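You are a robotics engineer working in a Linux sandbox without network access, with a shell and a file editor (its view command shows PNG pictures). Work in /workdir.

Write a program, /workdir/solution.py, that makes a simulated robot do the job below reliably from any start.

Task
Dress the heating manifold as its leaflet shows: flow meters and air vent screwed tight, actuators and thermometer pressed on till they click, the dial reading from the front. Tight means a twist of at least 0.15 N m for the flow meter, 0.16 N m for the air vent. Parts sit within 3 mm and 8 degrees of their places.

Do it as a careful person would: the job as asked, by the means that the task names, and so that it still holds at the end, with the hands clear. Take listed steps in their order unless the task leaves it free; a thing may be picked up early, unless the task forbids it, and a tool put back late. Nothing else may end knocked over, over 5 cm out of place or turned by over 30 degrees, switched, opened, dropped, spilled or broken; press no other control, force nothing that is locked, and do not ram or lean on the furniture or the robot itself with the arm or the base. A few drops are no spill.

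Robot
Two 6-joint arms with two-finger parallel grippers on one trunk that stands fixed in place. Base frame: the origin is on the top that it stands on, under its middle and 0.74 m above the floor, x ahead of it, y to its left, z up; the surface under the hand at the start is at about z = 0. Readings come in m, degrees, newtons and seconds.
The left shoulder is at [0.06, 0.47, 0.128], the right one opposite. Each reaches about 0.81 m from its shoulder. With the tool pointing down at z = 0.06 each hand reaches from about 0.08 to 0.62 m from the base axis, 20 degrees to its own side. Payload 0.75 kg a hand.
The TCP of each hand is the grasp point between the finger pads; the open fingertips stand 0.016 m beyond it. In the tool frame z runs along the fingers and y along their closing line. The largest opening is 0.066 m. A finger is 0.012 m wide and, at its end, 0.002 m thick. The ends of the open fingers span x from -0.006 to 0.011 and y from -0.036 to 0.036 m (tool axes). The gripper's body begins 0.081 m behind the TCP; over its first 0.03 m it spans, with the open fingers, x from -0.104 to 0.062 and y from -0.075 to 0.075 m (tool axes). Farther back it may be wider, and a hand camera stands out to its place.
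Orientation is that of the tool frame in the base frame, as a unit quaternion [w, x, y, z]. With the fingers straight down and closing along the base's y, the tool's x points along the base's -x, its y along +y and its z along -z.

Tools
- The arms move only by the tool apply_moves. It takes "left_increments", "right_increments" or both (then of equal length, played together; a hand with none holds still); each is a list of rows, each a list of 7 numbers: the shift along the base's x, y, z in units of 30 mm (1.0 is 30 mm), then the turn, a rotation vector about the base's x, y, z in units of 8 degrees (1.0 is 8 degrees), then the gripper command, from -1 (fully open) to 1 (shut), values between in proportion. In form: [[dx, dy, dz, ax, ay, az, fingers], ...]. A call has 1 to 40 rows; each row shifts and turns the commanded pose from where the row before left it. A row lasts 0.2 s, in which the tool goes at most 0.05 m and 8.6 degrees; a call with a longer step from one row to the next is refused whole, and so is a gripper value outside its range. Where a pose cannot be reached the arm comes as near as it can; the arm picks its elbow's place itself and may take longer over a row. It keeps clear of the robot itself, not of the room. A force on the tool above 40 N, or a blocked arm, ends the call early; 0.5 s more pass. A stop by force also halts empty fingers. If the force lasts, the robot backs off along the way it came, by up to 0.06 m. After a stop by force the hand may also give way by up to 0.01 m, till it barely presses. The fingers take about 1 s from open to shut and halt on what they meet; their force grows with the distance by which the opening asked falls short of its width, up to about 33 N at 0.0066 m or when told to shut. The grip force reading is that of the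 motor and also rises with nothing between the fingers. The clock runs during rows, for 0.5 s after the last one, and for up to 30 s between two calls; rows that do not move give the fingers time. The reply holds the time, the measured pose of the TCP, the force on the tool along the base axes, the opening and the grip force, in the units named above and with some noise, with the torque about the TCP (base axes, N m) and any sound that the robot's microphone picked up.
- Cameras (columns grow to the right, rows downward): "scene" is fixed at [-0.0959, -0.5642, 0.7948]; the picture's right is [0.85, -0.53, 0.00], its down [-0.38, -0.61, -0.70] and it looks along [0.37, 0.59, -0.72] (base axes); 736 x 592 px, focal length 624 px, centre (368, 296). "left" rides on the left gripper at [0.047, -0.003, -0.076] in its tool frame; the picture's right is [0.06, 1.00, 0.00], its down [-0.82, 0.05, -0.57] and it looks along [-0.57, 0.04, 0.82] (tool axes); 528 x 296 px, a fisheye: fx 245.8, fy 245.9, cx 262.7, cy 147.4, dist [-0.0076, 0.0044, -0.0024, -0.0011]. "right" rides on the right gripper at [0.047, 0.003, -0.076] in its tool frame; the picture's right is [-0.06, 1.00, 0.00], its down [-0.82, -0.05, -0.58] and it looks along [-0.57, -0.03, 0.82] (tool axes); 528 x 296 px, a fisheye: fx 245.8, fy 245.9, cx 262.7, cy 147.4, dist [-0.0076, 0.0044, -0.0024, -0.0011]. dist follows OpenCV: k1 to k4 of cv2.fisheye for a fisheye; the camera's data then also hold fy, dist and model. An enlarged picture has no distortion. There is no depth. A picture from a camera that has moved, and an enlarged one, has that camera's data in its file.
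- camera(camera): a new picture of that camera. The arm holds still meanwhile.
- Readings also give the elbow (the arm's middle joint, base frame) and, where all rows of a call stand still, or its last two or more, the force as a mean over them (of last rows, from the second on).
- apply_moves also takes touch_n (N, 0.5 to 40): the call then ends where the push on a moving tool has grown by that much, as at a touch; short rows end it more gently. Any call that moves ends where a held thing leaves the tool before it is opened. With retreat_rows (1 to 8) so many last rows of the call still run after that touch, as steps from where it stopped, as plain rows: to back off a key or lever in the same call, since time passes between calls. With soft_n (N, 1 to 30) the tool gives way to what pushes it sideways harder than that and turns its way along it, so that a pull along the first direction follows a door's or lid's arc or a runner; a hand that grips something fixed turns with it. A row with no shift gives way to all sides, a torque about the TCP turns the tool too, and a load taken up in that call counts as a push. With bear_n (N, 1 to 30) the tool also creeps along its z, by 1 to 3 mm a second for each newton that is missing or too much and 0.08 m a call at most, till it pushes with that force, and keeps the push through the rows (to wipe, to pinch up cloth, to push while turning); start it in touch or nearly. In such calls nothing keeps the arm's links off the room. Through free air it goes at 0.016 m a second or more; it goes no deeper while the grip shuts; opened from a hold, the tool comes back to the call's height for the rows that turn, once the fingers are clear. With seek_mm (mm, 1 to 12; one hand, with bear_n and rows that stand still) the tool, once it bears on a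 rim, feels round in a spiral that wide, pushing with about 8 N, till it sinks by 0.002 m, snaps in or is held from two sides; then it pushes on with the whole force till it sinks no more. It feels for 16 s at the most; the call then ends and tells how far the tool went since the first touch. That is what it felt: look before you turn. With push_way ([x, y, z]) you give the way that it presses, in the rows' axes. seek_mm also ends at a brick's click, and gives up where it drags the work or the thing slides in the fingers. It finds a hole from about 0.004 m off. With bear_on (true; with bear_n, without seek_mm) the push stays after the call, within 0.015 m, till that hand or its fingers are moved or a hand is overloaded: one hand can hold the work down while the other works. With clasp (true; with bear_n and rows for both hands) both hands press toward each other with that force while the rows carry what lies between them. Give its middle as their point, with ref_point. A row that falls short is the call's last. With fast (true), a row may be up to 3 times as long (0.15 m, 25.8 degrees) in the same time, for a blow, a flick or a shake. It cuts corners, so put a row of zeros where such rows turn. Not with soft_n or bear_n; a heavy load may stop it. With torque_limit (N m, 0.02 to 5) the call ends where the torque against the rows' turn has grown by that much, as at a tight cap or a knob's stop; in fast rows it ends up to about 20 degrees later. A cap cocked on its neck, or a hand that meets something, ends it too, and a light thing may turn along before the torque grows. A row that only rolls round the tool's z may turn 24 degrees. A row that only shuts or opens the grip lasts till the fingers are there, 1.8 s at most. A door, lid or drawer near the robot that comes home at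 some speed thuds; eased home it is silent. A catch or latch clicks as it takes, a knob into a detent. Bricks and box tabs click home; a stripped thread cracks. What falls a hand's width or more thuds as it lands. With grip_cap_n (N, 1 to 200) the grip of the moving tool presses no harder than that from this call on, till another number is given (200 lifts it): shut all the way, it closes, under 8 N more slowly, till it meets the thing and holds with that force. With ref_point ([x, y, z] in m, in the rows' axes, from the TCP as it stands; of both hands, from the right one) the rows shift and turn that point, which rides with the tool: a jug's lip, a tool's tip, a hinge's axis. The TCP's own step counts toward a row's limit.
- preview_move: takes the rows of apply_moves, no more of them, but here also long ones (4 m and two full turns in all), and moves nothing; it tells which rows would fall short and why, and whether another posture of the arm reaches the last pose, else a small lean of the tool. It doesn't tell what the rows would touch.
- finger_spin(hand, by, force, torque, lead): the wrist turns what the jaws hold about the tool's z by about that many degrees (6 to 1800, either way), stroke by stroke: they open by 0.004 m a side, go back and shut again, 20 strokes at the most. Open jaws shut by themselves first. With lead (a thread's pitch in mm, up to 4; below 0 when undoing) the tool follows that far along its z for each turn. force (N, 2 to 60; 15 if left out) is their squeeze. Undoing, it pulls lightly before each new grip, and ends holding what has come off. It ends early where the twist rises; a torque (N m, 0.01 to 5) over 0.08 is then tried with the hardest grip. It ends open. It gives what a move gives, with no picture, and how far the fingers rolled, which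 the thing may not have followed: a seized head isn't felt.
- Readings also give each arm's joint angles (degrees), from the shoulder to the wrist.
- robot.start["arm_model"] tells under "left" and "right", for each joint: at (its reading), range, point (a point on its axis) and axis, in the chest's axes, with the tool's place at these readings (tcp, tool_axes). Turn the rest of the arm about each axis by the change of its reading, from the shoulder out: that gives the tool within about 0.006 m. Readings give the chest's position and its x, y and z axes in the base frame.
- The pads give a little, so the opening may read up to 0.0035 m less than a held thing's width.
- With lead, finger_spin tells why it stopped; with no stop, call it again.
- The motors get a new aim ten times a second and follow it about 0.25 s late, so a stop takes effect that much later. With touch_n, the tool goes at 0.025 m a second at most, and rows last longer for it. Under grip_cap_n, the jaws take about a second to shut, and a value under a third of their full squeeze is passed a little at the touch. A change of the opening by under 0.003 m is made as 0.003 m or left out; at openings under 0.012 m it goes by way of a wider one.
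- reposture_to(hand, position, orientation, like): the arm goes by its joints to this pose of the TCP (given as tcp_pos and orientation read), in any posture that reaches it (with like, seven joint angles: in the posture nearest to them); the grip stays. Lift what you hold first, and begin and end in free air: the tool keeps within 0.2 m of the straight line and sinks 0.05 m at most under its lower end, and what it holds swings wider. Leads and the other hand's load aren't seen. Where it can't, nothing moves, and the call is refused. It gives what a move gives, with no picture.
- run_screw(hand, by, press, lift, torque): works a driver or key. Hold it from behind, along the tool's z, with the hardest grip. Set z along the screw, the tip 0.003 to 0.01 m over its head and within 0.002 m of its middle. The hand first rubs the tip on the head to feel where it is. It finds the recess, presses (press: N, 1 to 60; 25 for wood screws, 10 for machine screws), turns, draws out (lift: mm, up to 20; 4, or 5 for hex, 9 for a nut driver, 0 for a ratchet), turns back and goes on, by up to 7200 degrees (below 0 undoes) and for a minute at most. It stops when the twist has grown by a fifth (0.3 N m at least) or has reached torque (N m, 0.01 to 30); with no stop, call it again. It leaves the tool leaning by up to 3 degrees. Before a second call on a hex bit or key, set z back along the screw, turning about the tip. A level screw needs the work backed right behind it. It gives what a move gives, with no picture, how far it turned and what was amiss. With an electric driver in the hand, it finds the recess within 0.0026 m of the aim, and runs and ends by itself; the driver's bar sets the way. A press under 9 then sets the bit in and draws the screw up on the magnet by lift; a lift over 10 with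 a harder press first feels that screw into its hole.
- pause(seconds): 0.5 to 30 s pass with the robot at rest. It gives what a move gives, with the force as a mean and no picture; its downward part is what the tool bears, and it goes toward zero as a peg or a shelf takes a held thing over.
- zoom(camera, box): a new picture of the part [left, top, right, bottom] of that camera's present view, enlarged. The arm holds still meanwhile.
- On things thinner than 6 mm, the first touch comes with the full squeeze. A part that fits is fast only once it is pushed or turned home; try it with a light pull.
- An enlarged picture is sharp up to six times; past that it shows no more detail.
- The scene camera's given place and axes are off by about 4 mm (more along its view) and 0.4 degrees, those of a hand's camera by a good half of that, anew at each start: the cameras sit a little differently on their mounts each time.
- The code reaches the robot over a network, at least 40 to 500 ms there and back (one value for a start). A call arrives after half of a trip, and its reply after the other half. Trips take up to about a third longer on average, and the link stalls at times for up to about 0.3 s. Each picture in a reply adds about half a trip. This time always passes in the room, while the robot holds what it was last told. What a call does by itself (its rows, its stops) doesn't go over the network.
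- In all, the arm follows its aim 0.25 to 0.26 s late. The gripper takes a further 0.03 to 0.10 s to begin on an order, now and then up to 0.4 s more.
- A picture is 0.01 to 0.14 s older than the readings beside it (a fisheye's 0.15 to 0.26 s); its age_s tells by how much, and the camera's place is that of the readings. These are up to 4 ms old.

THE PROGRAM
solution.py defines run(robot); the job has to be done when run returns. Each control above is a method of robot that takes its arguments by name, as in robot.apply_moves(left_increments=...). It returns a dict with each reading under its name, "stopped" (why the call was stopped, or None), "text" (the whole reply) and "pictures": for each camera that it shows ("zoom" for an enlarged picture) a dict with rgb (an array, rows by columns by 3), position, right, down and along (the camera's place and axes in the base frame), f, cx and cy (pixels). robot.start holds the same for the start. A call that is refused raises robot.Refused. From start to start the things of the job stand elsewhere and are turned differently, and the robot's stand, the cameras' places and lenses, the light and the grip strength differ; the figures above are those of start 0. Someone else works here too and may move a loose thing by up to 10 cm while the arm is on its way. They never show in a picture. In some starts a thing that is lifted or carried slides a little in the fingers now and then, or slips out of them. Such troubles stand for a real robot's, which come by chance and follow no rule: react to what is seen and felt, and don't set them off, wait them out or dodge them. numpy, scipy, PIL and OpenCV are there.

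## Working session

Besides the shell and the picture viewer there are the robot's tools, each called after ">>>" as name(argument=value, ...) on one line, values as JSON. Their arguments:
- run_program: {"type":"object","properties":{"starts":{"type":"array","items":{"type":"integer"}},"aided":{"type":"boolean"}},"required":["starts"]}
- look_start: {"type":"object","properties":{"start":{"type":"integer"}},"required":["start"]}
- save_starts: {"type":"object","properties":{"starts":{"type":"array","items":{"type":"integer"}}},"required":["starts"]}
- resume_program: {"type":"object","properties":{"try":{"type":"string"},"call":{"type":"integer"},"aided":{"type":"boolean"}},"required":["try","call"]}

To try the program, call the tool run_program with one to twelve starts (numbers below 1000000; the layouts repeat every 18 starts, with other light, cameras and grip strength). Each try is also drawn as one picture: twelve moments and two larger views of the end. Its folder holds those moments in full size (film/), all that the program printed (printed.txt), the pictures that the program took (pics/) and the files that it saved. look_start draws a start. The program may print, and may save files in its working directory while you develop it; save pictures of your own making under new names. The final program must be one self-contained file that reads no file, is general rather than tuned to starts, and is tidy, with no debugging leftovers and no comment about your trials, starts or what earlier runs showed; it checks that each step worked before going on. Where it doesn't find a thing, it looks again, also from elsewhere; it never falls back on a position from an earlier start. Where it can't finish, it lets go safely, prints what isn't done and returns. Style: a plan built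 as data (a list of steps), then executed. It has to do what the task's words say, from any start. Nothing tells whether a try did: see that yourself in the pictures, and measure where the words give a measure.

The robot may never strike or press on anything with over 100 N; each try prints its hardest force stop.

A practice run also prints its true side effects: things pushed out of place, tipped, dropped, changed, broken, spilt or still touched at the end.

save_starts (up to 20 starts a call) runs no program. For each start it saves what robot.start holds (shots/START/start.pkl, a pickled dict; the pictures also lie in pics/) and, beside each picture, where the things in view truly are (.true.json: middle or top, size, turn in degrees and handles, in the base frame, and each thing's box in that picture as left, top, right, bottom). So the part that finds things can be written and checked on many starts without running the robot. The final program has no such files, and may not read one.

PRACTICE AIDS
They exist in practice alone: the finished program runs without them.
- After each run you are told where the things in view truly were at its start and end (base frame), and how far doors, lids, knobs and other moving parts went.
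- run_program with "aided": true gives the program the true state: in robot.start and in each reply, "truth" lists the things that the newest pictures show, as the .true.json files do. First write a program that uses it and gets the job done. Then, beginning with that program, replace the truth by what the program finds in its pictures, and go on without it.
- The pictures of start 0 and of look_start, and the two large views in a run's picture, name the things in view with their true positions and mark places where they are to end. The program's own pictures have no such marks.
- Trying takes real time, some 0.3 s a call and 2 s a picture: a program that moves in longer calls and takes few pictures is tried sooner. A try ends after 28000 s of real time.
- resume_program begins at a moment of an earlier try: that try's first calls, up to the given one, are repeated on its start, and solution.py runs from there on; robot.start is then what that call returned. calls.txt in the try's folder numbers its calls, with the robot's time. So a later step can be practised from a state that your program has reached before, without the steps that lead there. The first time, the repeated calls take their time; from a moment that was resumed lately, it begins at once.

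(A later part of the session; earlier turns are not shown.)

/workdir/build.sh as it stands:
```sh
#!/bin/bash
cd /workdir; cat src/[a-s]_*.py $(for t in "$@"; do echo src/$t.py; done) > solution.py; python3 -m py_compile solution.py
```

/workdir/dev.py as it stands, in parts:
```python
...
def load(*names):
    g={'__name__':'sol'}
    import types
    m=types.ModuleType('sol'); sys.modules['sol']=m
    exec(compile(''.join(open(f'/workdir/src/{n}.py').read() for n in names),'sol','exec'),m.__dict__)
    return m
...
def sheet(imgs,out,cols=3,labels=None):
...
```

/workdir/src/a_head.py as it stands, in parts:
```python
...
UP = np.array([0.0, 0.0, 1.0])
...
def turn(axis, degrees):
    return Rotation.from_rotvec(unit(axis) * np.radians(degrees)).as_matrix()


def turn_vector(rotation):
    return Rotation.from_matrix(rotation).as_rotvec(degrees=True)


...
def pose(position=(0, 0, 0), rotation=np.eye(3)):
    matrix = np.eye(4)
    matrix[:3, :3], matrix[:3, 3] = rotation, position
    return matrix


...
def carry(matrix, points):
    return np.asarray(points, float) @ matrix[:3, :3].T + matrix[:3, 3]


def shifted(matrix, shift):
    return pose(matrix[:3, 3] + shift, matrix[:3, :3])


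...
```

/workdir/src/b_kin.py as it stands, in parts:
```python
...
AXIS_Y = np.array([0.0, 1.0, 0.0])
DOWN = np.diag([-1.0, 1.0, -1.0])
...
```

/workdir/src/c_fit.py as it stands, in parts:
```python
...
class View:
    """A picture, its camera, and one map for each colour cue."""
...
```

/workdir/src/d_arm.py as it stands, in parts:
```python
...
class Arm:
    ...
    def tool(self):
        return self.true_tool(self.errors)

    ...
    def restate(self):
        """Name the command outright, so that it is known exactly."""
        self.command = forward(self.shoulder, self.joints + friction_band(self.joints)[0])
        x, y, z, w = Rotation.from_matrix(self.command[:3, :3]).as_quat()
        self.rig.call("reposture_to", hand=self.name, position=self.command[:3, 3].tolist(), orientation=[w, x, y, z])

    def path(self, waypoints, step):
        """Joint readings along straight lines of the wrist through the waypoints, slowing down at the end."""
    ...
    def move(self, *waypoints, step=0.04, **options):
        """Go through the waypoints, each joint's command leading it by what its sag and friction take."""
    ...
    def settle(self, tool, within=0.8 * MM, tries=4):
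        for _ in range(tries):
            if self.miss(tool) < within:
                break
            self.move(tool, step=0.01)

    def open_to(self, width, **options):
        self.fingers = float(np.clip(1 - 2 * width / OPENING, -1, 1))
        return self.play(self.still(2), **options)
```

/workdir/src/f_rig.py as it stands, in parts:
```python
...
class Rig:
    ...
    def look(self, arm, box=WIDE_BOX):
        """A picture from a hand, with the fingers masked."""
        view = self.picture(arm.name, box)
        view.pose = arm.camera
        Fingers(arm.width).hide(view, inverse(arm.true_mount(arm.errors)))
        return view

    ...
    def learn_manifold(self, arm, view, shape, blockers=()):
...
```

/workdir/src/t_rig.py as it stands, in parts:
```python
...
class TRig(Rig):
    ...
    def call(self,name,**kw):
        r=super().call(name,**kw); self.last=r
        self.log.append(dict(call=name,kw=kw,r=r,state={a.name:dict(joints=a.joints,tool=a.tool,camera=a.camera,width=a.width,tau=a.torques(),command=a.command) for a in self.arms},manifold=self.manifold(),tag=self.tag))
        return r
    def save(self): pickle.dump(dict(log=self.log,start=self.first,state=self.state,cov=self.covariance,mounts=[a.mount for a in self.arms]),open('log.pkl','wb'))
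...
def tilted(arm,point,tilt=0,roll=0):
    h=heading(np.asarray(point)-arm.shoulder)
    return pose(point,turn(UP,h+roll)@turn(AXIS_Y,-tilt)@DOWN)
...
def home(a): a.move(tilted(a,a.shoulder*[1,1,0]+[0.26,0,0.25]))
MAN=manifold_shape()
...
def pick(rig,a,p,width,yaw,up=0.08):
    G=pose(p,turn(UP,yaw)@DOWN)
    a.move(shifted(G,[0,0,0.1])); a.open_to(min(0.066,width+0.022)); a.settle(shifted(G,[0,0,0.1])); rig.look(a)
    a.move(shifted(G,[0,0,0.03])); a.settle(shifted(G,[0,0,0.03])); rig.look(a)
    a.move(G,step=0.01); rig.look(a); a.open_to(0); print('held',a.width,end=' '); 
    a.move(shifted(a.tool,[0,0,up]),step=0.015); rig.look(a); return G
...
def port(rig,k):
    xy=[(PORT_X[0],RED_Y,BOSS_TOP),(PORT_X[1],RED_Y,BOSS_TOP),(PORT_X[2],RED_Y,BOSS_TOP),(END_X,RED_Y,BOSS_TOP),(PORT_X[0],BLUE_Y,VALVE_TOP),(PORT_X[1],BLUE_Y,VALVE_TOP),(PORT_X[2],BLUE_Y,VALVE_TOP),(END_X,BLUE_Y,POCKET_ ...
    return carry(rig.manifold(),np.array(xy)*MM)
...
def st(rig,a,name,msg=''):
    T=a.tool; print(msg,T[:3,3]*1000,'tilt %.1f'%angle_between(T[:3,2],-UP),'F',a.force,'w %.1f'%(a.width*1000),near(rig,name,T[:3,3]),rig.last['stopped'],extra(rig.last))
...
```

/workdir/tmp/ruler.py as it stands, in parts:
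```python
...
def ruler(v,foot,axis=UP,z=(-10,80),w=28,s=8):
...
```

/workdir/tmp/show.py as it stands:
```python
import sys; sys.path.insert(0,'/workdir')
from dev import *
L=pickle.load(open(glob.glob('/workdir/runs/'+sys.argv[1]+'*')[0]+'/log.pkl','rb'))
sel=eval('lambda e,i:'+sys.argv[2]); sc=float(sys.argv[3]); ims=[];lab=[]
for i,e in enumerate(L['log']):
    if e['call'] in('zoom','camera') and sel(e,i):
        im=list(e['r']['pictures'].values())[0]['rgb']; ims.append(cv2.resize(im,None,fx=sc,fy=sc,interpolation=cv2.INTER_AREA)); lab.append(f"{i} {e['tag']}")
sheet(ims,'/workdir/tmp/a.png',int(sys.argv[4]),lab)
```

```bash
cd /workdir; cat runs/020*/printed.txt | cut -c1-330 | head -48
```

```text
left [98.8 87.6 92.7 85.1] [ 0.5  0.3 -0.1 -0.7  1.   1.9] [ 1.5  0.6  0.3  1.2  0.9 -0.5]
right [100.   89.3  85.3  85.8] [-1.   0.1 -0.   2.5  0.8 -2.4] [ 0.5 -0.9  0.4  1.  -1.9 -3.1]
held 0.0372 picked [265.1 383.9 106.7] tilt 0.4 F [ 1.2 -1.  -6.9] w 37.2 ([264.0, 383.0, 97.0], -124.0, 0, [0.089, 0.104]) None 
[275.9  48.7 104. ]
0.7184713375796178
hover [277.3  47.5 160. ] tilt 0.4 F [  6.4 -12.2   1.5] w 37.2 ([277.0, 49.0, 150.0], 153.0, 1, [0.143, 0.158]) None 
low [276.1  48.7 129.5] tilt 0.1 F [  7.  -13.8   0.5] w 37.2 ([276.0, 50.0, 120.0], 153.0, 0, [0.113, 0.128]) None 
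down4 [276.1  48.5 126.8] tilt 0.1 F [ 1.9 -1.6  4.7] w 37.2 ([276.0, 50.0, 117.0], 153.0, 0, [0.11, 0.125]) None 
down8 [276.4  47.8 122.1] tilt 0.2 F [ 0.9 -0.9  5.5] w 37.2 ([277.0, 49.0, 113.0], 153.0, 0, [0.105, 0.12]) None 
down12 [276.6  47.5 119.1] tilt 0.2 F [ 1.1 -3.4  6.1] w 37.2 ([277.0, 49.0, 110.0], 153.0, 0, [0.102, 0.117]) None 
down16 [275.7  47.5 114.2] tilt 0.3 F [  5.3 -11.    1.3] w 37.2 ([276.0, 49.0, 105.0], 153.0, 0, [0.097, 0.112]) None 
down20 [275.4  47.6 110.4] tilt 0.3 F [ 0.9 -1.5  5.4] w 37.2 ([276.0, 49.0, 101.0], 153.0, 1, [0.093, 0.109]) None 
left [276.6  46.3 162.4] tilt 0.4 F [  5.  -10.1  -2.3] w 52.1 ([276.0, 49.0, 100.0], 153.0, 0, [0.092, 0.107]) None 
held 0.0 picked [387.3 262.6 129.6] tilt 0.2 F [ 1.3 -0.7 -7.1] w 0.0 ([385.0, 337.0, 36.0], -91.0, 0, [0.009, 0.063]) None 
[275.9  48.7 104. ]
0.8337662337662337
hover [276.   48.7 181.6] tilt 0.1 F [  7.4 -16.1   4. ] w 0.0 ([383.0, 187.0, 36.0], -91.0, 0, [0.009, 0.063]) None 
low [276.2  49.  153.1] tilt 0.3 F [  5.9 -12.2   1.7] w 0.0 ([383.0, 187.0, 36.0], -91.0, 0, [0.009, 0.063]) None 
down4 [276.2  49.9 148.4] tilt 0.3 F [-2.3  4.6 -2.8] w 0.0 ([383.0, 187.0, 36.0], -91.0, 0, [0.009, 0.063]) None 
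down8 [276.3  49.7 145.1] tilt 0.1 F [ 0.4 -1.5  4.1] w 0.0 ([383.0, 187.0, 36.0], -91.0, 0, [0.009, 0.063]) None 
down12 [276.5  49.3 141.8] tilt 0.1 F [ 0.2 -0.9  4.9] w 0.0 ([383.0, 187.0, 36.0], -91.0, 0, [0.009, 0.063]) None 
down16 [276.8  48.4 137.3] tilt 0.1 F [ 0.5 -0.7  4.7] w 0.0 ([383.0, 187.0, 36.0], -91.0, 0, [0.009, 0.063]) None 
down20 [277.1  48.1 135.4] tilt 0.1 F [  7.2 -13.2   2.5] w 0.0 ([383.0, 187.0, 36.0], -91.0, 0, [0.009, 0.063]) None 
down24 [277.6  48.3 128.2] tilt 0.2 F [ 1.  -2.   5.7] w 0.0 ([383.0, 187.0, 36.0], -91.0, 0, [0.009, 0.063]) None 
down28 [276.6  48.7 124.2] tilt 0.0 F [  7.1 -15.4  -0.2] w 0.0 ([383.0, 187.0, 36.0], -91.0, 0, [0.009, 0.063]) None 
bear10 [277.   47.9 123.9] tilt 1.6 F [ 2.2 -5.1 14.7] w 0.0 ([383.0, 187.0, 36.0], -91.0, 0, [0.009, 0.063]) None 
   lead est [ 0.   0.5  0.8 -0.1 -0.3  0.1]
bear20 [277.4  46.8 124. ] tilt 2.9 F [-0.7  2.1 22.6] w 0.0 ([383.0, 187.0, 36.0], -91.0, 0, [0.009, 0.063]) None 
   lead est [-0.1  2.   1.3  0.  -0.3  0.1]
bear30 [278.4  45.  124.1] tilt 4.0 F [-2.2  4.6 33.2] w 0.0 ([383.0, 187.0, 36.0], -91.0, 0, [0.009, 0.063]) None 
   lead est [-0.   3.6  2.1 -0.1 -0.4  0. ]
left [281.8  44.7 174.2] tilt 4.2 F [ 0.3 -2.3 -6.3] w 55.9 ([383.0, 187.0, 36.0], -91.0, 0, [0.009, 0.063]) None 
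held 0.0395 picked [ 275.8 -341.5  128.9] tilt 0.1 F [ 1.4  1.3 -7.8] w 39.5 ([278.0, -342.0, 110.0], -91.0, 0, [0.093, 0.127]) None 
[ 273.2 -134.4  112. ]
0.697508896797153
hover [ 273.  -134.2  184.3] tilt 0.2 F [ 7.9 11.8  3.1] w 39.5 ([274.0, -135.0, 166.0], -91.0, 0, [0.149, 0.183]) None 
low [ 273.4 -134.5  155.5] tilt 0.1 F [ 4.5  7.5 -3.4] w 39.5 ([274.0, -136.0, 137.0], -91.0, 0, [0.12, 0.154]) None 
down4 [ 273.3 -135.8  152. ] tilt 0.3 F [-0.3  1.3  4.9] w 39.5 ([274.0, -137.0, 133.0], -91.0, 0, [0.116, 0.151]) None 
down8 [ 273.6 -134.3  148. ] tilt 0.2 F [0.1 0.  4.3] w 39.5 ([274.0, -136.0, 129.0], -91.0, 0, [0.112, 0.147]) None 
down12 [ 274.2 -133.9  146.3] tilt 0.1 F [ 6.2 10.6  1.4] w 39.5 ([275.0, -135.0, 128.0], -91.0, 0, [0.111, 0.145]) None 
down16 [ 272.7 -133.5  141.4] tilt 0.1 F [1.2 1.1 6.8] w 39.5 ([274.0, -135.0, 123.0], -91.0, 0, [0.106, 0.14]) None 
down20 [ 272.6 -133.5  137.8] tilt 0.3 F [-0.2  0.3  6.7] w 39.5 ([274.0, -135.0, 119.0], -91.0, 0, [0.102, 0.137]) None 
down24 [ 272.7 -133.7  135. ] tilt 0.2 F [-1.2  1.3  6.3] w 39.5 ([274.0, -135.0, 116.0], -91.0, 0, [0.099, 0.133]) None 
down28 [ 272.6 -133.7  132.4] tilt 0.5 F [-2.4 -3.1 10. ] w 39.5 ([274.0, -135.0, 114.0], -91.0, 0, [0.097, 0.131]) None 
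down32 [ 272.6 -133.8  128.4] tilt 0.3 F [-1.   0.2 10. ] w 39.5 ([274.0, -135.0, 110.0], -91.0, 0, [0.093, 0.127]) None heard: snap
down36 [ 272.6 -133.5  127.5] tilt 0.4 F [ 0.6  1.5 17.1] w 39.5 ([274.0, -135.0, 109.0], -91.0, 0, [0.092, 0.126]) None 
down40 [ 272.5 -133.4  127.4] tilt 1.0 F [-0.9  0.2 22.3] w 39.5 ([274.0, -134.0, 109.0], -91.0, 0, [0.092, 0.126]) None 
bear10 [ 272.5 -133.4  127.5] tilt 0.9 F [-3.6 -7.1  8.9] w 39.5 ([274.0, -134.0, 109.0], -91.0, 0, [0.092, 0.126]) None 
```

```bash
cd /workdir
python3 - <<'E'
import pickle,glob
L=pickle.load(open(glob.glob('/workdir/runs/020*')[0]+'/log.pkl','rb'))
last=None
for i,e in enumerate(L['log']):
    t=[x['centre'] for x in e['r'].get('truth',[]) if x['name']=='actuator' and 0.24<x['centre'][1]<0.3]
    if e['tag']=='actuator' and i<85: print(i,e['call'],e['state']['left']['tool'][:3,3].round(3),t)
E
python3 tmp/show.py 020 "e['tag'] and e['call']=='zoom' and i<85" 0.62 5
```

```text
69 apply_moves [0.386 0.262 0.151] [[0.384, 0.262, 0.036]]
70 apply_moves [0.387 0.26  0.151] [[0.384, 0.262, 0.036]]
71 apply_moves [0.385 0.262 0.15 ] [[0.384, 0.262, 0.036]]
72 apply_moves [0.385 0.261 0.151] [[0.384, 0.262, 0.036]]
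73 apply_moves [0.385 0.261 0.151] [[0.384, 0.262, 0.036]]
74 apply_moves [0.385 0.261 0.151] [[0.384, 0.262, 0.036]]
75 zoom [0.385 0.261 0.151] [[0.384, 0.262, 0.036]]
76 apply_moves [0.384 0.262 0.081] [[0.288, 0.287, 0.036]]
77 zoom [0.384 0.262 0.081] [[0.288, 0.287, 0.036]]
78 apply_moves [0.385 0.261 0.051] [[0.288, 0.287, 0.036]]
79 zoom [0.385 0.261 0.051] [[0.288, 0.287, 0.036]]
80 apply_moves [0.385 0.262 0.05 ] [[0.288, 0.287, 0.036]]
81 apply_moves [0.387 0.263 0.13 ] [[0.288, 0.287, 0.036]]
82 zoom [0.387 0.263 0.13 ] [[0.288, 0.287, 0.036]]
83 apply_moves [0.277 0.049 0.182] [[0.288, 0.287, 0.036]]
84 apply_moves [0.276 0.049 0.182] [[0.288, 0.287, 0.036]]
```

View /workdir/tmp/a.png

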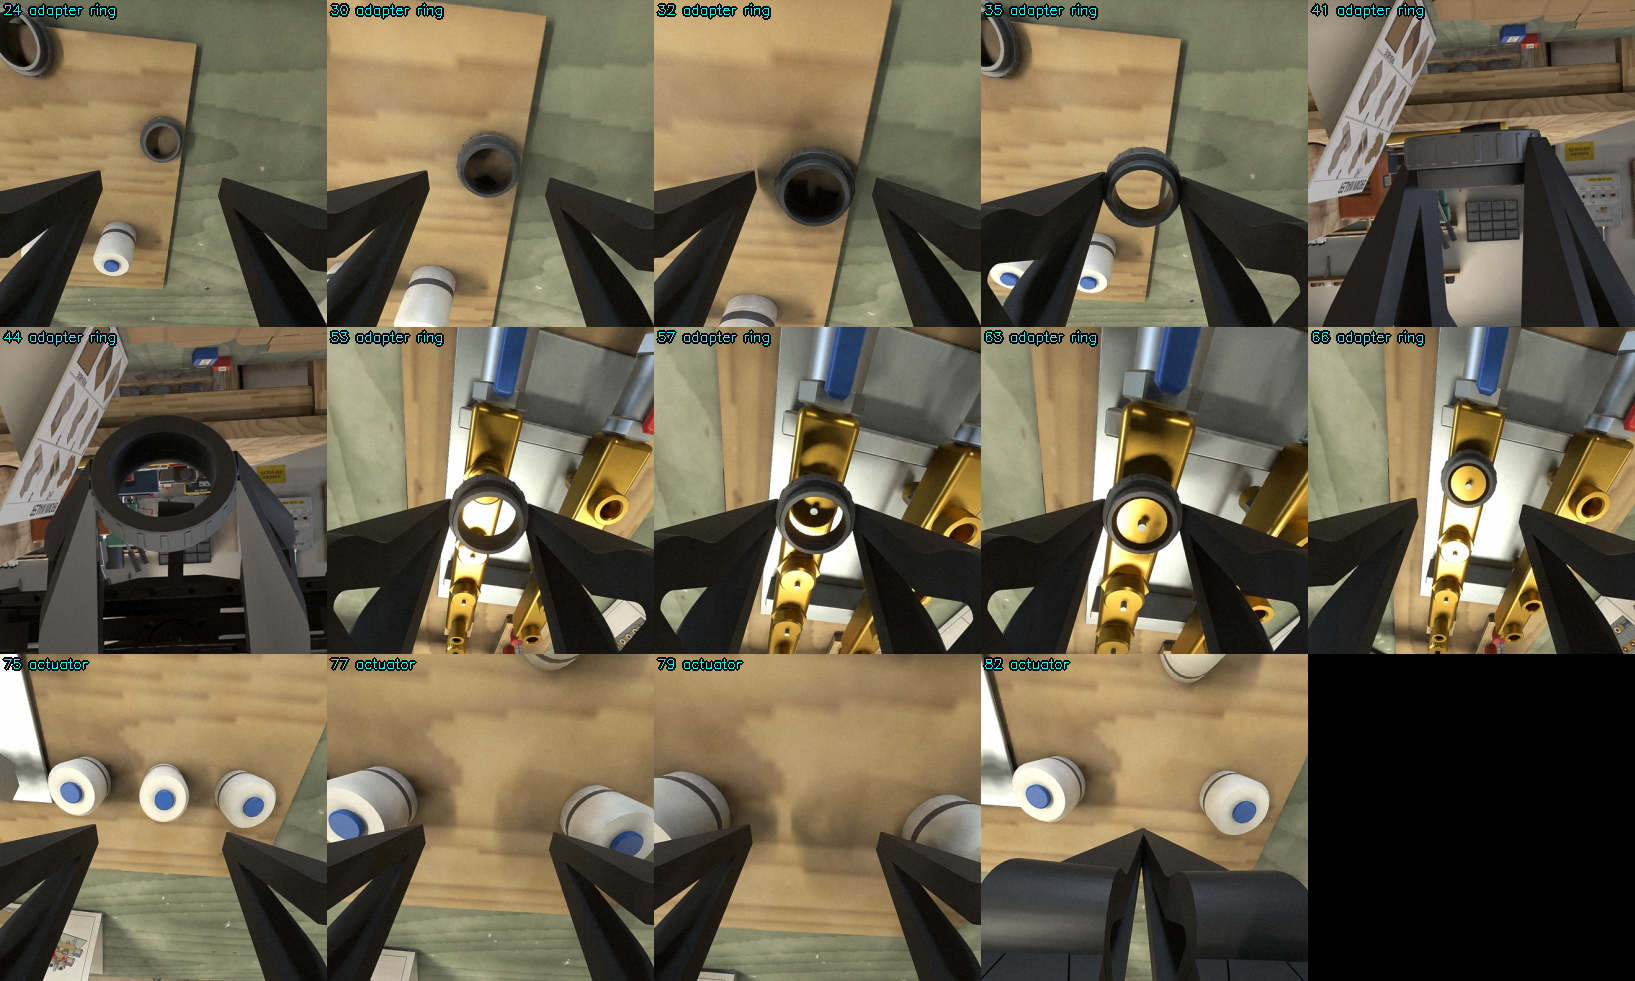

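```bash
cd /workdir; cat > src/t14.py <<'E'
def run(robot):
    rig=TRig(robot,'020_start8',68); a,b=rig.left,rig.right; D=[]
    try:
        name='actuator'; arm=a; z=0.036; w=0.042; rig.tag=name
        G=pick(rig,arm,[0.385,0.337,0.009+z],w,90); st(rig,arm,name,'picked')
        P=port(rig,4); H=tilted(arm,P+[0,0,z+0.035],0,-20)
        arm.move(shifted(arm.tool,[0,0,0.22-arm.tool[2,3]]),shifted(H,[0,0,0.04]),H); arm.settle(H); print(rig.learn_manifold(arm,rig.look(arm),MAN).support); st(rig,arm,name,'hover')
        H=shifted(H,[0,0,-0.026]); arm.move(H,step=0.01); arm.settle(H); rig.look(arm); st(rig,arm,name,'low')
        for k in range(4,40,3):
            arm.move(shifted(H,[0,0,-k/1000]),step=0.004); st(rig,arm,name,f'down{k}')
            if arm.force[2]>26: break
        arm.move(shifted(arm.tool,[0,0,0.0]))
        for k in range(3): arm.move(shifted(arm.tool,[0,0,0.002*(k+1)])); st(rig,arm,name,'pull')
        arm.open_to(w+0.014); arm.move(shifted(arm.tool,[0,0,0.05])); rig.look(arm); st(rig,arm,name,'left'); arm.move(shifted(arm.tool,[0,0,0.05])); home(arm)
    finally: rig.save()
E
./build.sh t_rig t14; cat > tmp/r3.py <<'E'
import sys; sys.path[:0]=['/workdir','/workdir/tmp']
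from ruler import *
L=pickle.load(open('runs/020_start8/log.pkl','rb')); ims=[]
for i in (41,44):
    e=L['log'][i]; v=View(e['r']['pictures']['zoom']); v.pose=e['state']['right']['camera']; T=e['state']['left']['tool']
    im=ruler(v,carry(T,[-0.001,0,0.018]),-T[:3,2],z=(-20,35),w=28,s=11); ims.append((255*(im/255.)**0.55).astype(np.uint8))
sheet(ims,'tmp/a.png',2)
E
python3 tmp/r3.py
```

```text
(no output)
```

>>> resume_program(try="020_start8", call=69, aided=true)

```text
start 8: the program crashed; ended at 121 s after 3 calls; force stops 0; side effects: none; picture: runs/021_start8/film.png
truly, at the start (base frame, m): heating manifold middle [0.32, -0.017, 0.061], turned -91.0 degrees; adapter ring middle [0.265, 0.383, 0.017], turned -124.0 degrees; adapter ring middle [0.218, 0.186, 0.017], turned 10.0 degrees; adapter ring middle [0.205, 0.278, 0.017], turned 152.0 degrees; actuator middle [0.385, 0.337, 0.036], turned -91.0 degrees; actuator middle [0.384, 0.262, 0.036], turned -91.0 degrees; actuator middle [0.383, 0.187, 0.036], turned -91.0 degrees; flow meter middle [0.387, -0.243, 0.049], turned -91.0 degrees; flow meter middle [0.386, -0.303, 0.049], turned -91.0 degrees; flow meter middle [0.386, -0.363, 0.049], turned -91.0 degrees; air vent middle [0.277, -0.251, 0.046], turned -91.0 degrees; dial thermometer middle [0.276, -0.341, 0.03], turned -91.0 degrees; manifold kit board middle [0.34, -0.017, 0.017], turned -91.0 degrees; manifold leaflet middle [0.655, -0.042, 0.133], turned -96.0 degrees
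truly, at the end (base frame, m): heating manifold middle [0.32, -0.017, 0.061], turned -91.0 degrees; adapter ring middle [0.276, 0.049, 0.1], turned 153.0 degrees; adapter ring middle [0.218, 0.186, 0.017], turned 10.0 degrees; adapter ring middle [0.205, 0.278, 0.017], turned 152.0 degrees; actuator middle [0.385, 0.337, 0.036], turned -91.0 degrees; actuator middle [0.384, 0.262, 0.036], turned -91.0 degrees; actuator middle [0.383, 0.187, 0.036], turned -91.0 degrees; flow meter middle [0.387, -0.243, 0.049], turned -91.0 degrees; flow meter middle [0.386, -0.303, 0.049], turned -91.0 degrees; flow meter middle [0.386, -0.363, 0.049], turned -91.0 degrees; air vent middle [0.277, -0.251, 0.046], turned -91.0 degrees; dial thermometer middle [0.276, -0.341, 0.03], turned -91.0 degrees; mailer leaflet middle [0.493, 0.895, 0.133], turned -90.0 degrees; brown mailer tuck flap middle [0.357, 0.895, 0.002], turned to -0.0 degrees (shut 90.0, open 0.0); brown mailer lid middle [0.275, 0.895, 0.002], turned to -0.0 degrees (shut 90.0, open 0.0); brown mailer right lid wing middle [0.276, 0.796, 0.002], turned to 0.0 degrees (shut 90.0, open 0.0)
truly, parts that move: brown mailer right inner wall turns from 90 (shut) to 0 (open) degrees: 0 at the start, 0 to 0 on the way, 0 at the end; brown mailer right lid wing turns from 90 (shut) to 0 (open) degrees: 0 at the start, 0 to 0 on the way, 0 at the end; brown mailer right wall top turns from 90 (shut) to 0 (open) degrees: 0 at the start, 0 to 0 on the way, 0 at the end; brown mailer tuck flap turns from 90 (shut) to 0 (open) degrees: -0 at the start, -0 to -0 on the way, -0 at the end; brown mailer lid turns from 90 (shut) to 0 (open) degrees: -0 at the start, -0 to -0 on the way, -0 at the end
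Traceback (most recent call last):
  File "solution.py", line 764, in run
    G=pick(rig,arm,[0.385,0.337,0.009+z],w,90); st(rig,arm,name,'picked')
  File "solution.py", line 733, in pick
    a.move(shifted(G,[0,0,0.1])); a.open_to(min(0.066,width+0.022)); a.settle(shifted(G,[0,0,0.1])); rig.look(a)
    ~~~~~~^^^^^^^^^^^^^^^^^^^^^^
  File "solution.py", line 516, in move
    reply = self.play(self.rows_to(commands) + self.still(), **options)
  File "solution.py", line 502, in play
    raise Setback(f"the {self.name} arm fell short")
<run_path>.Setback: the left arm fell short
```

View /workdir/tmp/a.png

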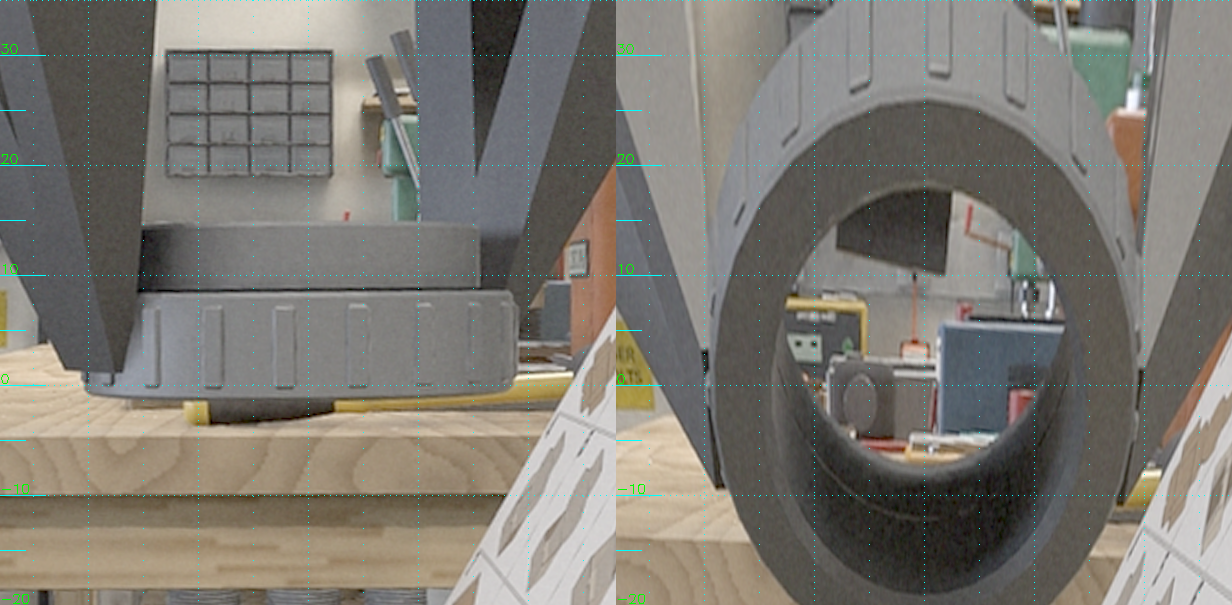

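```bash
cd /workdir
sed -i "s/'020_start8',68/'020_start8',69/" src/t14.py; ./build.sh t_rig t14
```

```text
(no output)
```

>>> resume_program(try="020_start8", call=69, aided=true)

```text
start 8: the program ran to its end; ended at 183 s after 46 calls; force stops 0; side effects: none; picture: runs/022_start8/film.png
truly, at the start (base frame, m): heating manifold middle [0.32, -0.017, 0.061], turned -91.0 degrees; adapter ring middle [0.265, 0.383, 0.017], turned -124.0 degrees; adapter ring middle [0.218, 0.186, 0.017], turned 10.0 degrees; adapter ring middle [0.205, 0.278, 0.017], turned 152.0 degrees; actuator middle [0.385, 0.337, 0.036], turned -91.0 degrees; actuator middle [0.384, 0.262, 0.036], turned -91.0 degrees; actuator middle [0.383, 0.187, 0.036], turned -91.0 degrees; flow meter middle [0.387, -0.243, 0.049], turned -91.0 degrees; flow meter middle [0.386, -0.303, 0.049], turned -91.0 degrees; flow meter middle [0.386, -0.363, 0.049], turned -91.0 degrees; air vent middle [0.277, -0.251, 0.046], turned -91.0 degrees; dial thermometer middle [0.276, -0.341, 0.03], turned -91.0 degrees; manifold kit board middle [0.34, -0.017, 0.017], turned -91.0 degrees; manifold leaflet middle [0.655, -0.042, 0.133], turned -96.0 degrees
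truly, at the end (base frame, m): heating manifold middle [0.32, -0.017, 0.061], turned -91.0 degrees; adapter ring middle [0.276, 0.049, 0.1], turned 153.0 degrees; adapter ring middle [0.218, 0.186, 0.017], turned 10.0 degrees; adapter ring middle [0.205, 0.278, 0.017], turned 152.0 degrees; actuator middle [0.289, 0.362, 0.036], turned -90.0 degrees; actuator middle [0.384, 0.262, 0.036], turned -91.0 degrees; actuator middle [0.383, 0.187, 0.036], turned -91.0 degrees; flow meter middle [0.387, -0.243, 0.049], turned -91.0 degrees; flow meter middle [0.386, -0.303, 0.049], turned -91.0 degrees; flow meter middle [0.386, -0.363, 0.049], turned -91.0 degrees; air vent middle [0.277, -0.252, 0.046], turned -91.0 degrees; dial thermometer middle [0.276, -0.342, 0.03], turned -91.0 degrees; wax tin middle [0.23, 0.635, 0.01], turned -90.0 degrees; yellow carton middle [0.265, 0.715, 0.009], turned -84.0 degrees; brown mailer right inner wall middle [0.103, 0.709, 0.002], turned to 0.0 degrees (shut 90.0, open 0.0); brown mailer right lid wing middle [0.276, 0.796, 0.002], turned to 0.0 degrees (shut 90.0, open 0.0)
truly, parts that move: brown mailer right inner wall turns from 90 (shut) to 0 (open) degrees: 0 at the start, 0 to 0 on the way, 0 at the end; brown mailer right back ear turns from 90 (shut) to 0 (open) degrees: 0 at the start, 0 to 0 on the way, 0 at the end; brown mailer right lid wing turns from 90 (shut) to 0 (open) degrees: 0 at the start, 0 to 0 on the way, 0 at the end
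held 0.0 picked [387.5 335.3 125.3] tilt 0.2 F [ 2.6  0.1 -8.1] w 0.0 ([384.0, 262.0, 36.0], -91.0, 0, [0.009, 0.063]) None 
0.7983651226158038
hover [276.3  48.7 174.1] tilt 0.1 F [  8.3 -17.5   2. ] w 0.0 ([383.0, 187.0, 36.0], -91.0, 0, [0.009, 0.063]) None 
low [275.5  48.6 148.8] tilt 0.0 F [-4.7  9.7 -2.9] w 0.0 ([383.0, 187.0, 36.0], -91.0, 0, [0.009, 0.063]) None 
down4 [276.   47.7 145.8] tilt 0.2 F [ 0.  -1.3  5.5] w 0.0 ([383.0, 187.0, 36.0], -91.0, 0, [0.009, 0.063]) None 
down7 [276.3  47.4 141.8] tilt 0.2 F [ 0.1 -2.6  4.1] w 0.0 ([383.0, 187.0, 36.0], -91.0, 0, [0.009, 0.063]) None 
down10 [275.9  47.9 140.7] tilt 0.1 F [  6.8 -14.7   2.7] w 0.0 ([383.0, 187.0, 36.0], -91.0, 0, [0.009, 0.063]) None 
down13 [275.7  47.9 136.4] tilt 0.2 F [ 0.5 -1.8  4.9] w 0.0 ([383.0, 187.0, 36.0], -91.0, 0, [0.009, 0.063]) None 
down16 [275.4  48.3 129.6] tilt 0.4 F [-5.  11.6 -1.6] w 0.0 ([383.0, 187.0, 36.0], -91.0, 0, [0.009, 0.063]) None 
down19 [277.3  48.3 129.3] tilt 0.3 F [  8.4 -17.4   1.2] w 0.0 ([383.0, 187.0, 36.0], -91.0, 0, [0.009, 0.063]) None 
down22 [276.2  48.  127.5] tilt 0.1 F [  8.5 -16.9   1.7] w 0.0 ([383.0, 187.0, 36.0], -91.0, 0, [0.009, 0.063]) None 
down25 [276.7  47.2 127.6] tilt 0.2 F [  5.4 -12.2   1.6] w 0.0 ([383.0, 187.0, 36.0], -91.0, 0, [0.009, 0.063]) None 
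down28 [276.3  46.9 124. ] tilt 0.4 F [ 4.7 -9.4  8.5] w 0.0 ([383.0, 187.0, 36.0], -91.0, 0, [0.009, 0.063]) None 
down31 [276.2  47.  124. ] tilt 0.8 F [ 3.2 -8.2 14.9] w 0.0 ([383.0, 187.0, 36.0], -91.0, 0, [0.009, 0.063]) None 
down34 [276.1  47.  124. ] tilt 0.9 F [ 1.2 -4.5 17.3] w 0.0 ([383.0, 187.0, 36.0], -91.0, 0, [0.009, 0.063]) None 
down37 [276.2  47.  124. ] tilt 1.2 F [ 1.  -2.  20.4] w 0.0 ([383.0, 187.0, 36.0], -91.0, 0, [0.009, 0.063]) None 
pull [277.9  44.9 130.7] tilt 1.6 F [-0.3  1.9 -5.8] w 0.0 ([383.0, 187.0, 36.0], -91.0, 0, [0.009, 0.063]) None 
pull [279.1  43.2 138.1] tilt 1.8 F [-1.8  2.3 -6.5] w 0.0 ([383.0, 187.0, 36.0], -91.0, 0, [0.009, 0.063]) None 
pull [279.6  42.  146.3] tilt 2.0 F [-0.9 -0.7 -6.2] w 0.0 ([383.0, 187.0, 36.0], -91.0, 0, [0.009, 0.063]) None 
left [281.   40.6 198.9] tilt 2.3 F [-7.3 15.1 -7.2] w 55.9 ([383.0, 187.0, 36.0], -91.0, 0, [0.009, 0.063]) None
```

```bash
cd /workdir; cat runs/022*/printed.txt | cut -c1-200 | head -12
```

```text
held 0.0 picked [387.5 335.3 125.3] tilt 0.2 F [ 2.6  0.1 -8.1] w 0.0 ([384.0, 262.0, 36.0], -91.0, 0, [0.009, 0.063]) None 
0.7983651226158038
hover [276.3  48.7 174.1] tilt 0.1 F [  8.3 -17.5   2. ] w 0.0 ([383.0, 187.0, 36.0], -91.0, 0, [0.009, 0.063]) None 
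low [275.5  48.6 148.8] tilt 0.0 F [-4.7  9.7 -2.9] w 0.0 ([383.0, 187.0, 36.0], -91.0, 0, [0.009, 0.063]) None 
down4 [276.   47.7 145.8] tilt 0.2 F [ 0.  -1.3  5.5] w 0.0 ([383.0, 187.0, 36.0], -91.0, 0, [0.009, 0.063]) None 
down7 [276.3  47.4 141.8] tilt 0.2 F [ 0.1 -2.6  4.1] w 0.0 ([383.0, 187.0, 36.0], -91.0, 0, [0.009, 0.063]) None 
down10 [275.9  47.9 140.7] tilt 0.1 F [  6.8 -14.7   2.7] w 0.0 ([383.0, 187.0, 36.0], -91.0, 0, [0.009, 0.063]) None 
down13 [275.7  47.9 136.4] tilt 0.2 F [ 0.5 -1.8  4.9] w 0.0 ([383.0, 187.0, 36.0], -91.0, 0, [0.009, 0.063]) None 
down16 [275.4  48.3 129.6] tilt 0.4 F [-5.  11.6 -1.6] w 0.0 ([383.0, 187.0, 36.0], -91.0, 0, [0.009, 0.063]) None 
down19 [277.3  48.3 129.3] tilt 0.3 F [  8.4 -17.4   1.2] w 0.0 ([383.0, 187.0, 36.0], -91.0, 0, [0.009, 0.063]) None 
down22 [276.2  48.  127.5] tilt 0.1 F [  8.5 -16.9   1.7] w 0.0 ([383.0, 187.0, 36.0], -91.0, 0, [0.009, 0.063]) None 
down25 [276.7  47.2 127.6] tilt 0.2 F [  5.4 -12.2   1.6] w 0.0 ([383.0, 187.0, 36.0], -91.0, 0, [0.009, 0.063]) None 
```

```bash
cd /workdir; sed -i "s/'020_start8',69/'022_start8',45/; s/\[0.385,0.337,0.009+z\]/[0.289,0.362,0.009+z]/; s/name='actuator'; arm=a;/name='actuator'; arm=a; a.restate();/" src/t14.py; ./build.sh t_rig t14; tail -3 runs/022_start8/calls.txt
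```

```text
113 176.8 s zoom
114 178.8 s apply_moves
115 182.6 s apply_moves
```

>>> resume_program(try="022_start8", call=115, aided=true)

```text
start 8: the program ran to its end; ended at 251 s after 46 calls; force stops 0; side effects: none; picture: runs/023_start8/film.png
truly, at the start (base frame, m): heating manifold middle [0.32, -0.017, 0.061], turned -91.0 degrees; adapter ring middle [0.265, 0.383, 0.017], turned -124.0 degrees; adapter ring middle [0.218, 0.186, 0.017], turned 10.0 degrees; adapter ring middle [0.205, 0.278, 0.017], turned 152.0 degrees; actuator middle [0.385, 0.337, 0.036], turned -91.0 degrees; actuator middle [0.384, 0.262, 0.036], turned -91.0 degrees; actuator middle [0.383, 0.187, 0.036], turned -91.0 degrees; flow meter middle [0.387, -0.243, 0.049], turned -91.0 degrees; flow meter middle [0.386, -0.303, 0.049], turned -91.0 degrees; flow meter middle [0.386, -0.363, 0.049], turned -91.0 degrees; air vent middle [0.277, -0.251, 0.046], turned -91.0 degrees; dial thermometer middle [0.276, -0.341, 0.03], turned -91.0 degrees; manifold kit board middle [0.34, -0.017, 0.017], turned -91.0 degrees; manifold leaflet middle [0.655, -0.042, 0.133], turned -96.0 degrees
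truly, at the end (base frame, m): heating manifold middle [0.32, -0.017, 0.061], turned -91.0 degrees; adapter ring middle [0.276, 0.049, 0.1], turned 153.0 degrees; adapter ring middle [0.218, 0.186, 0.017], turned 10.0 degrees; adapter ring middle [0.205, 0.278, 0.017], turned 152.0 degrees; actuator middle [0.276, 0.049, 0.129], turned 98.0 degrees; actuator middle [0.384, 0.262, 0.036], turned -91.0 degrees; actuator middle [0.383, 0.187, 0.036], turned -91.0 degrees; flow meter middle [0.387, -0.243, 0.049], turned -91.0 degrees; flow meter middle [0.387, -0.303, 0.049], turned -91.0 degrees; flow meter middle [0.386, -0.363, 0.049], turned -91.0 degrees; air vent middle [0.277, -0.252, 0.046], turned -91.0 degrees; dial thermometer middle [0.276, -0.342, 0.03], turned -91.0 degrees; wax tin middle [0.23, 0.635, 0.01], turned -90.0 degrees; yellow carton middle [0.265, 0.715, 0.009], turned -84.0 degrees; brown mailer right inner wall middle [0.103, 0.709, 0.002], turned to 0.0 degrees (shut 90.0, open 0.0); brown mailer right lid wing middle [0.276, 0.796, 0.002], turned to 0.0 degrees (shut 90.0, open 0.0)
truly, parts that move: brown mailer right inner wall turns from 90 (shut) to 0 (open) degrees: 0 at the start, 0 to 0 on the way, 0 at the end; brown mailer right back ear turns from 90 (shut) to 0 (open) degrees: 0 at the start, 0 to 0 on the way, 0 at the end; brown mailer right lid wing turns from 90 (shut) to 0 (open) degrees: 0 at the start, 0 to 0 on the way, 0 at the end
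held 0.041 picked [286.8 362.7 123.2] tilt 0.4 F [ 1.1 -1.6 -9.3] w 41.0 ([288.0, 362.0, 115.0], -90.0, 0, [0.088, 0.142]) None 
0.6191616766467066
hover [274.4  48.7 172.3] tilt 0.1 F [  9.2 -19.5   2.1] w 41.0 ([274.0, 48.0, 165.0], 98.0, 0, [0.137, 0.192]) None 
low [274.9  49.4 148.8] tilt 0.0 F [ 2.3 -4.2 -3.8] w 41.0 ([275.0, 49.0, 141.0], 97.0, 0, [0.114, 0.168]) None 
down4 [274.2  50.3 144.1] tilt 0.2 F [-0.3 -2.4  3.7] w 41.0 ([274.0, 50.0, 137.0], 97.0, 0, [0.109, 0.164]) None 
down7 [274.9  49.5 142.2] tilt 0.1 F [-5.   9.1 -1.7] w 41.0 ([275.0, 49.0, 134.0], 97.0, 0, [0.107, 0.162]) None 
down10 [275.6  49.2 138.3] tilt 0.1 F [-0.5  0.8  2.7] w 41.0 ([276.0, 49.0, 130.0], 98.0, 0, [0.103, 0.158]) None 
down13 [275.7  48.9 136.9] tilt 0.3 F [ 3.8 -9.8 12. ] w 41.0 ([276.0, 49.0, 129.0], 98.0, 0, [0.102, 0.156]) None 
down16 [275.7  48.7 136.9] tilt 0.3 F [-3.3  7.3  7.4] w 41.0 ([276.0, 49.0, 129.0], 97.0, 0, [0.102, 0.156]) None 
down19 [275.9  48.4 136.8] tilt 0.6 F [ 2.8 -5.6 16.6] w 41.0 ([276.0, 48.0, 129.0], 97.0, 0, [0.102, 0.156]) None 
down22 [275.7  48.4 136.7] tilt 0.9 F [-3.8  6.5 13.5] w 41.0 ([276.0, 48.0, 129.0], 97.0, 1, [0.102, 0.156]) None 
down25 [275.8  48.7 135.6] tilt 1.1 F [-0.6 -0.4 19.6] w 41.0 ([276.0, 48.0, 128.0], 98.0, 0, [0.101, 0.155]) None heard: snap
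down28 [275.7  48.6 135.6] tilt 1.4 F [-4.   7.4 18.7] w 41.0 ([276.0, 48.0, 128.0], 98.0, 0, [0.101, 0.155]) None 
down31 [275.7  48.6 135.5] tilt 1.6 F [ 1.  -0.4 26.7] w 41.0 ([276.0, 48.0, 128.0], 98.0, 0, [0.101, 0.155]) None 
pull [275.8  48.8 135.7] tilt 1.7 F [  3.4  -6.  -13.6] w 41.0 ([276.0, 48.0, 128.0], 98.0, 0, [0.101, 0.155]) None 
pull [275.8  48.8 135.8] tilt 1.7 F [ -2.1   3.4 -21.5] w 41.0 ([276.0, 48.0, 128.0], 98.0, 0, [0.101, 0.155]) None 
pull [276.   48.4 143. ] tilt 1.7 F [ 0.6  0.6 -7.6] w 41.0 ([276.0, 48.0, 135.0], 98.0, 0, [0.108, 0.162]) None heard: pop
left [276.5  47.9 191.5] tilt 1.5 F [-4.8 10.7 -5.4] w 55.9 ([276.0, 49.0, 129.0], 98.0, 0, [0.102, 0.156]) None
```

```bash
cd /workdir
cat > src/t15.py <<'E'
import re
def run(robot):
    rig=TRig(robot); a=rig.left; D=[]
    for arm in rig.arms: arm.restate(); home(arm)
    a.move(pose([0.27,0.25,0.25],DOWN)); first=True
    for az in (10,35,60,85,100):
      for z,tilt,td,yaw in ((0.03,0,0,-90),(0.03,0,0,0),(0.03,0,0,-180),(0.03,0,0,-45),(0.2,0,0,-90),(0.03,25,0,-90),(0.03,25,90,0),(0.03,25,90,-90),(0.03,25,-90,0)):
        u=turn(UP,az)@[1,0,0]; R=turn(turn(UP,az+td)@AXIS_Y,tilt)@turn(UP,yaw)@DOWN
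        T=pose(u*0.27+[0,0,z],R); rows=[]
        for c0,c1 in ((a.command,T),):
            sw=turn_vector(c1[:3,:3]@c0[:3,:3].T); rows.append([*((c1-c0)[:3,3]/0.03),*(sw/8),-1])
        rows+=[[*(-u*0.005/0.03),0,0,0,-1]]*39
        r=rig.call('preview_move',left_increments=np.array(rows).tolist())
        if first: print(r['text'][:900],list(r)); first=False
        D.append((az,z,tilt,td,yaw,T,u,r['text']))
    pickle.dump(D,open('D.pkl','wb'))
E
./build.sh t_rig t15
```

```text
(no output)
```

>>> run_program(starts=[12], aided=true)

```text
start 12: the program ran to its end; ended at 20 s after 50 calls; force stops 0; side effects: none; picture: runs/024_start12/film.png
truly, at the start (base frame, m): heating manifold middle [0.325, -0.005, 0.061], turned -90.0 degrees; adapter ring middle [0.146, 0.065, 0.008], turned 144.0 degrees; adapter ring middle [0.216, 0.421, 0.015], turned 7.0 degrees; adapter ring middle [0.182, 0.256, 0.013], turned 152.0 degrees; actuator middle [0.386, 0.374, 0.03], turned -134.0 degrees; actuator middle [0.385, 0.275, 0.036], turned -90.0 degrees; actuator middle [0.385, 0.2, 0.036], turned -90.0 degrees; flow meter middle [0.395, -0.23, 0.049], turned -90.0 degrees; flow meter middle [0.395, -0.29, 0.049], turned -90.0 degrees; flow meter middle [0.395, -0.35, 0.049], turned -90.0 degrees; air vent middle [0.285, -0.24, 0.046], turned -90.0 degrees; dial thermometer middle [0.285, -0.33, 0.03], turned -90.0 degrees; manifold kit board middle [0.345, -0.005, 0.017], turned -90.0 degrees; manifold leaflet middle [0.642, 0.059, 0.133], turned -97.0 degrees
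truly, at the end (base frame, m): heating manifold middle [0.325, -0.005, 0.061], turned -90.0 degrees; adapter ring middle [0.146, 0.065, 0.008], turned 144.0 degrees; adapter ring middle [0.216, 0.421, 0.015], turned 7.0 degrees; adapter ring middle [0.182, 0.256, 0.013], turned 152.0 degrees; actuator middle [0.386, 0.374, 0.03], turned -134.0 degrees; actuator middle [0.385, 0.275, 0.036], turned -90.0 degrees; actuator middle [0.385, 0.2, 0.036], turned -90.0 degrees; flow meter middle [0.395, -0.23, 0.049], turned -90.0 degrees; flow meter middle [0.395, -0.29, 0.049], turned -90.0 degrees; flow meter middle [0.395, -0.35, 0.049], turned -90.0 degrees; air vent middle [0.285, -0.24, 0.046], turned -90.0 degrees; dial thermometer middle [0.285, -0.33, 0.03], turned -90.0 degrees; manifold kit board middle [0.345, -0.005, 0.017], turned -90.0 degrees; manifold leaflet middle [0.642, 0.059, 0.133], turned -97.0 degrees
truly, parts that move: brown mailer right inner wall turns from 90 (shut) to 0 (open) degrees: 0 at the start, 0 to 0 on the way, 0 at the end; brown mailer right lid wing turns from 90 (shut) to 0 (open) degrees: 0 at the start, 0 to 0 on the way, 0 at the end
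left hand would fall short: row 23, 24, 25, 26, 27, 28, 29, 30, 31, 32, 33, 34, 35, 36, 37, 38, 39, 40 (row 23: the arm would meet the robot's body; short by 0.006 m and 0.0 degrees; no clear posture reaches the last pose from here) ['stopped', 'text', 'left hand would fall short', 'truth', 'pictures']
```

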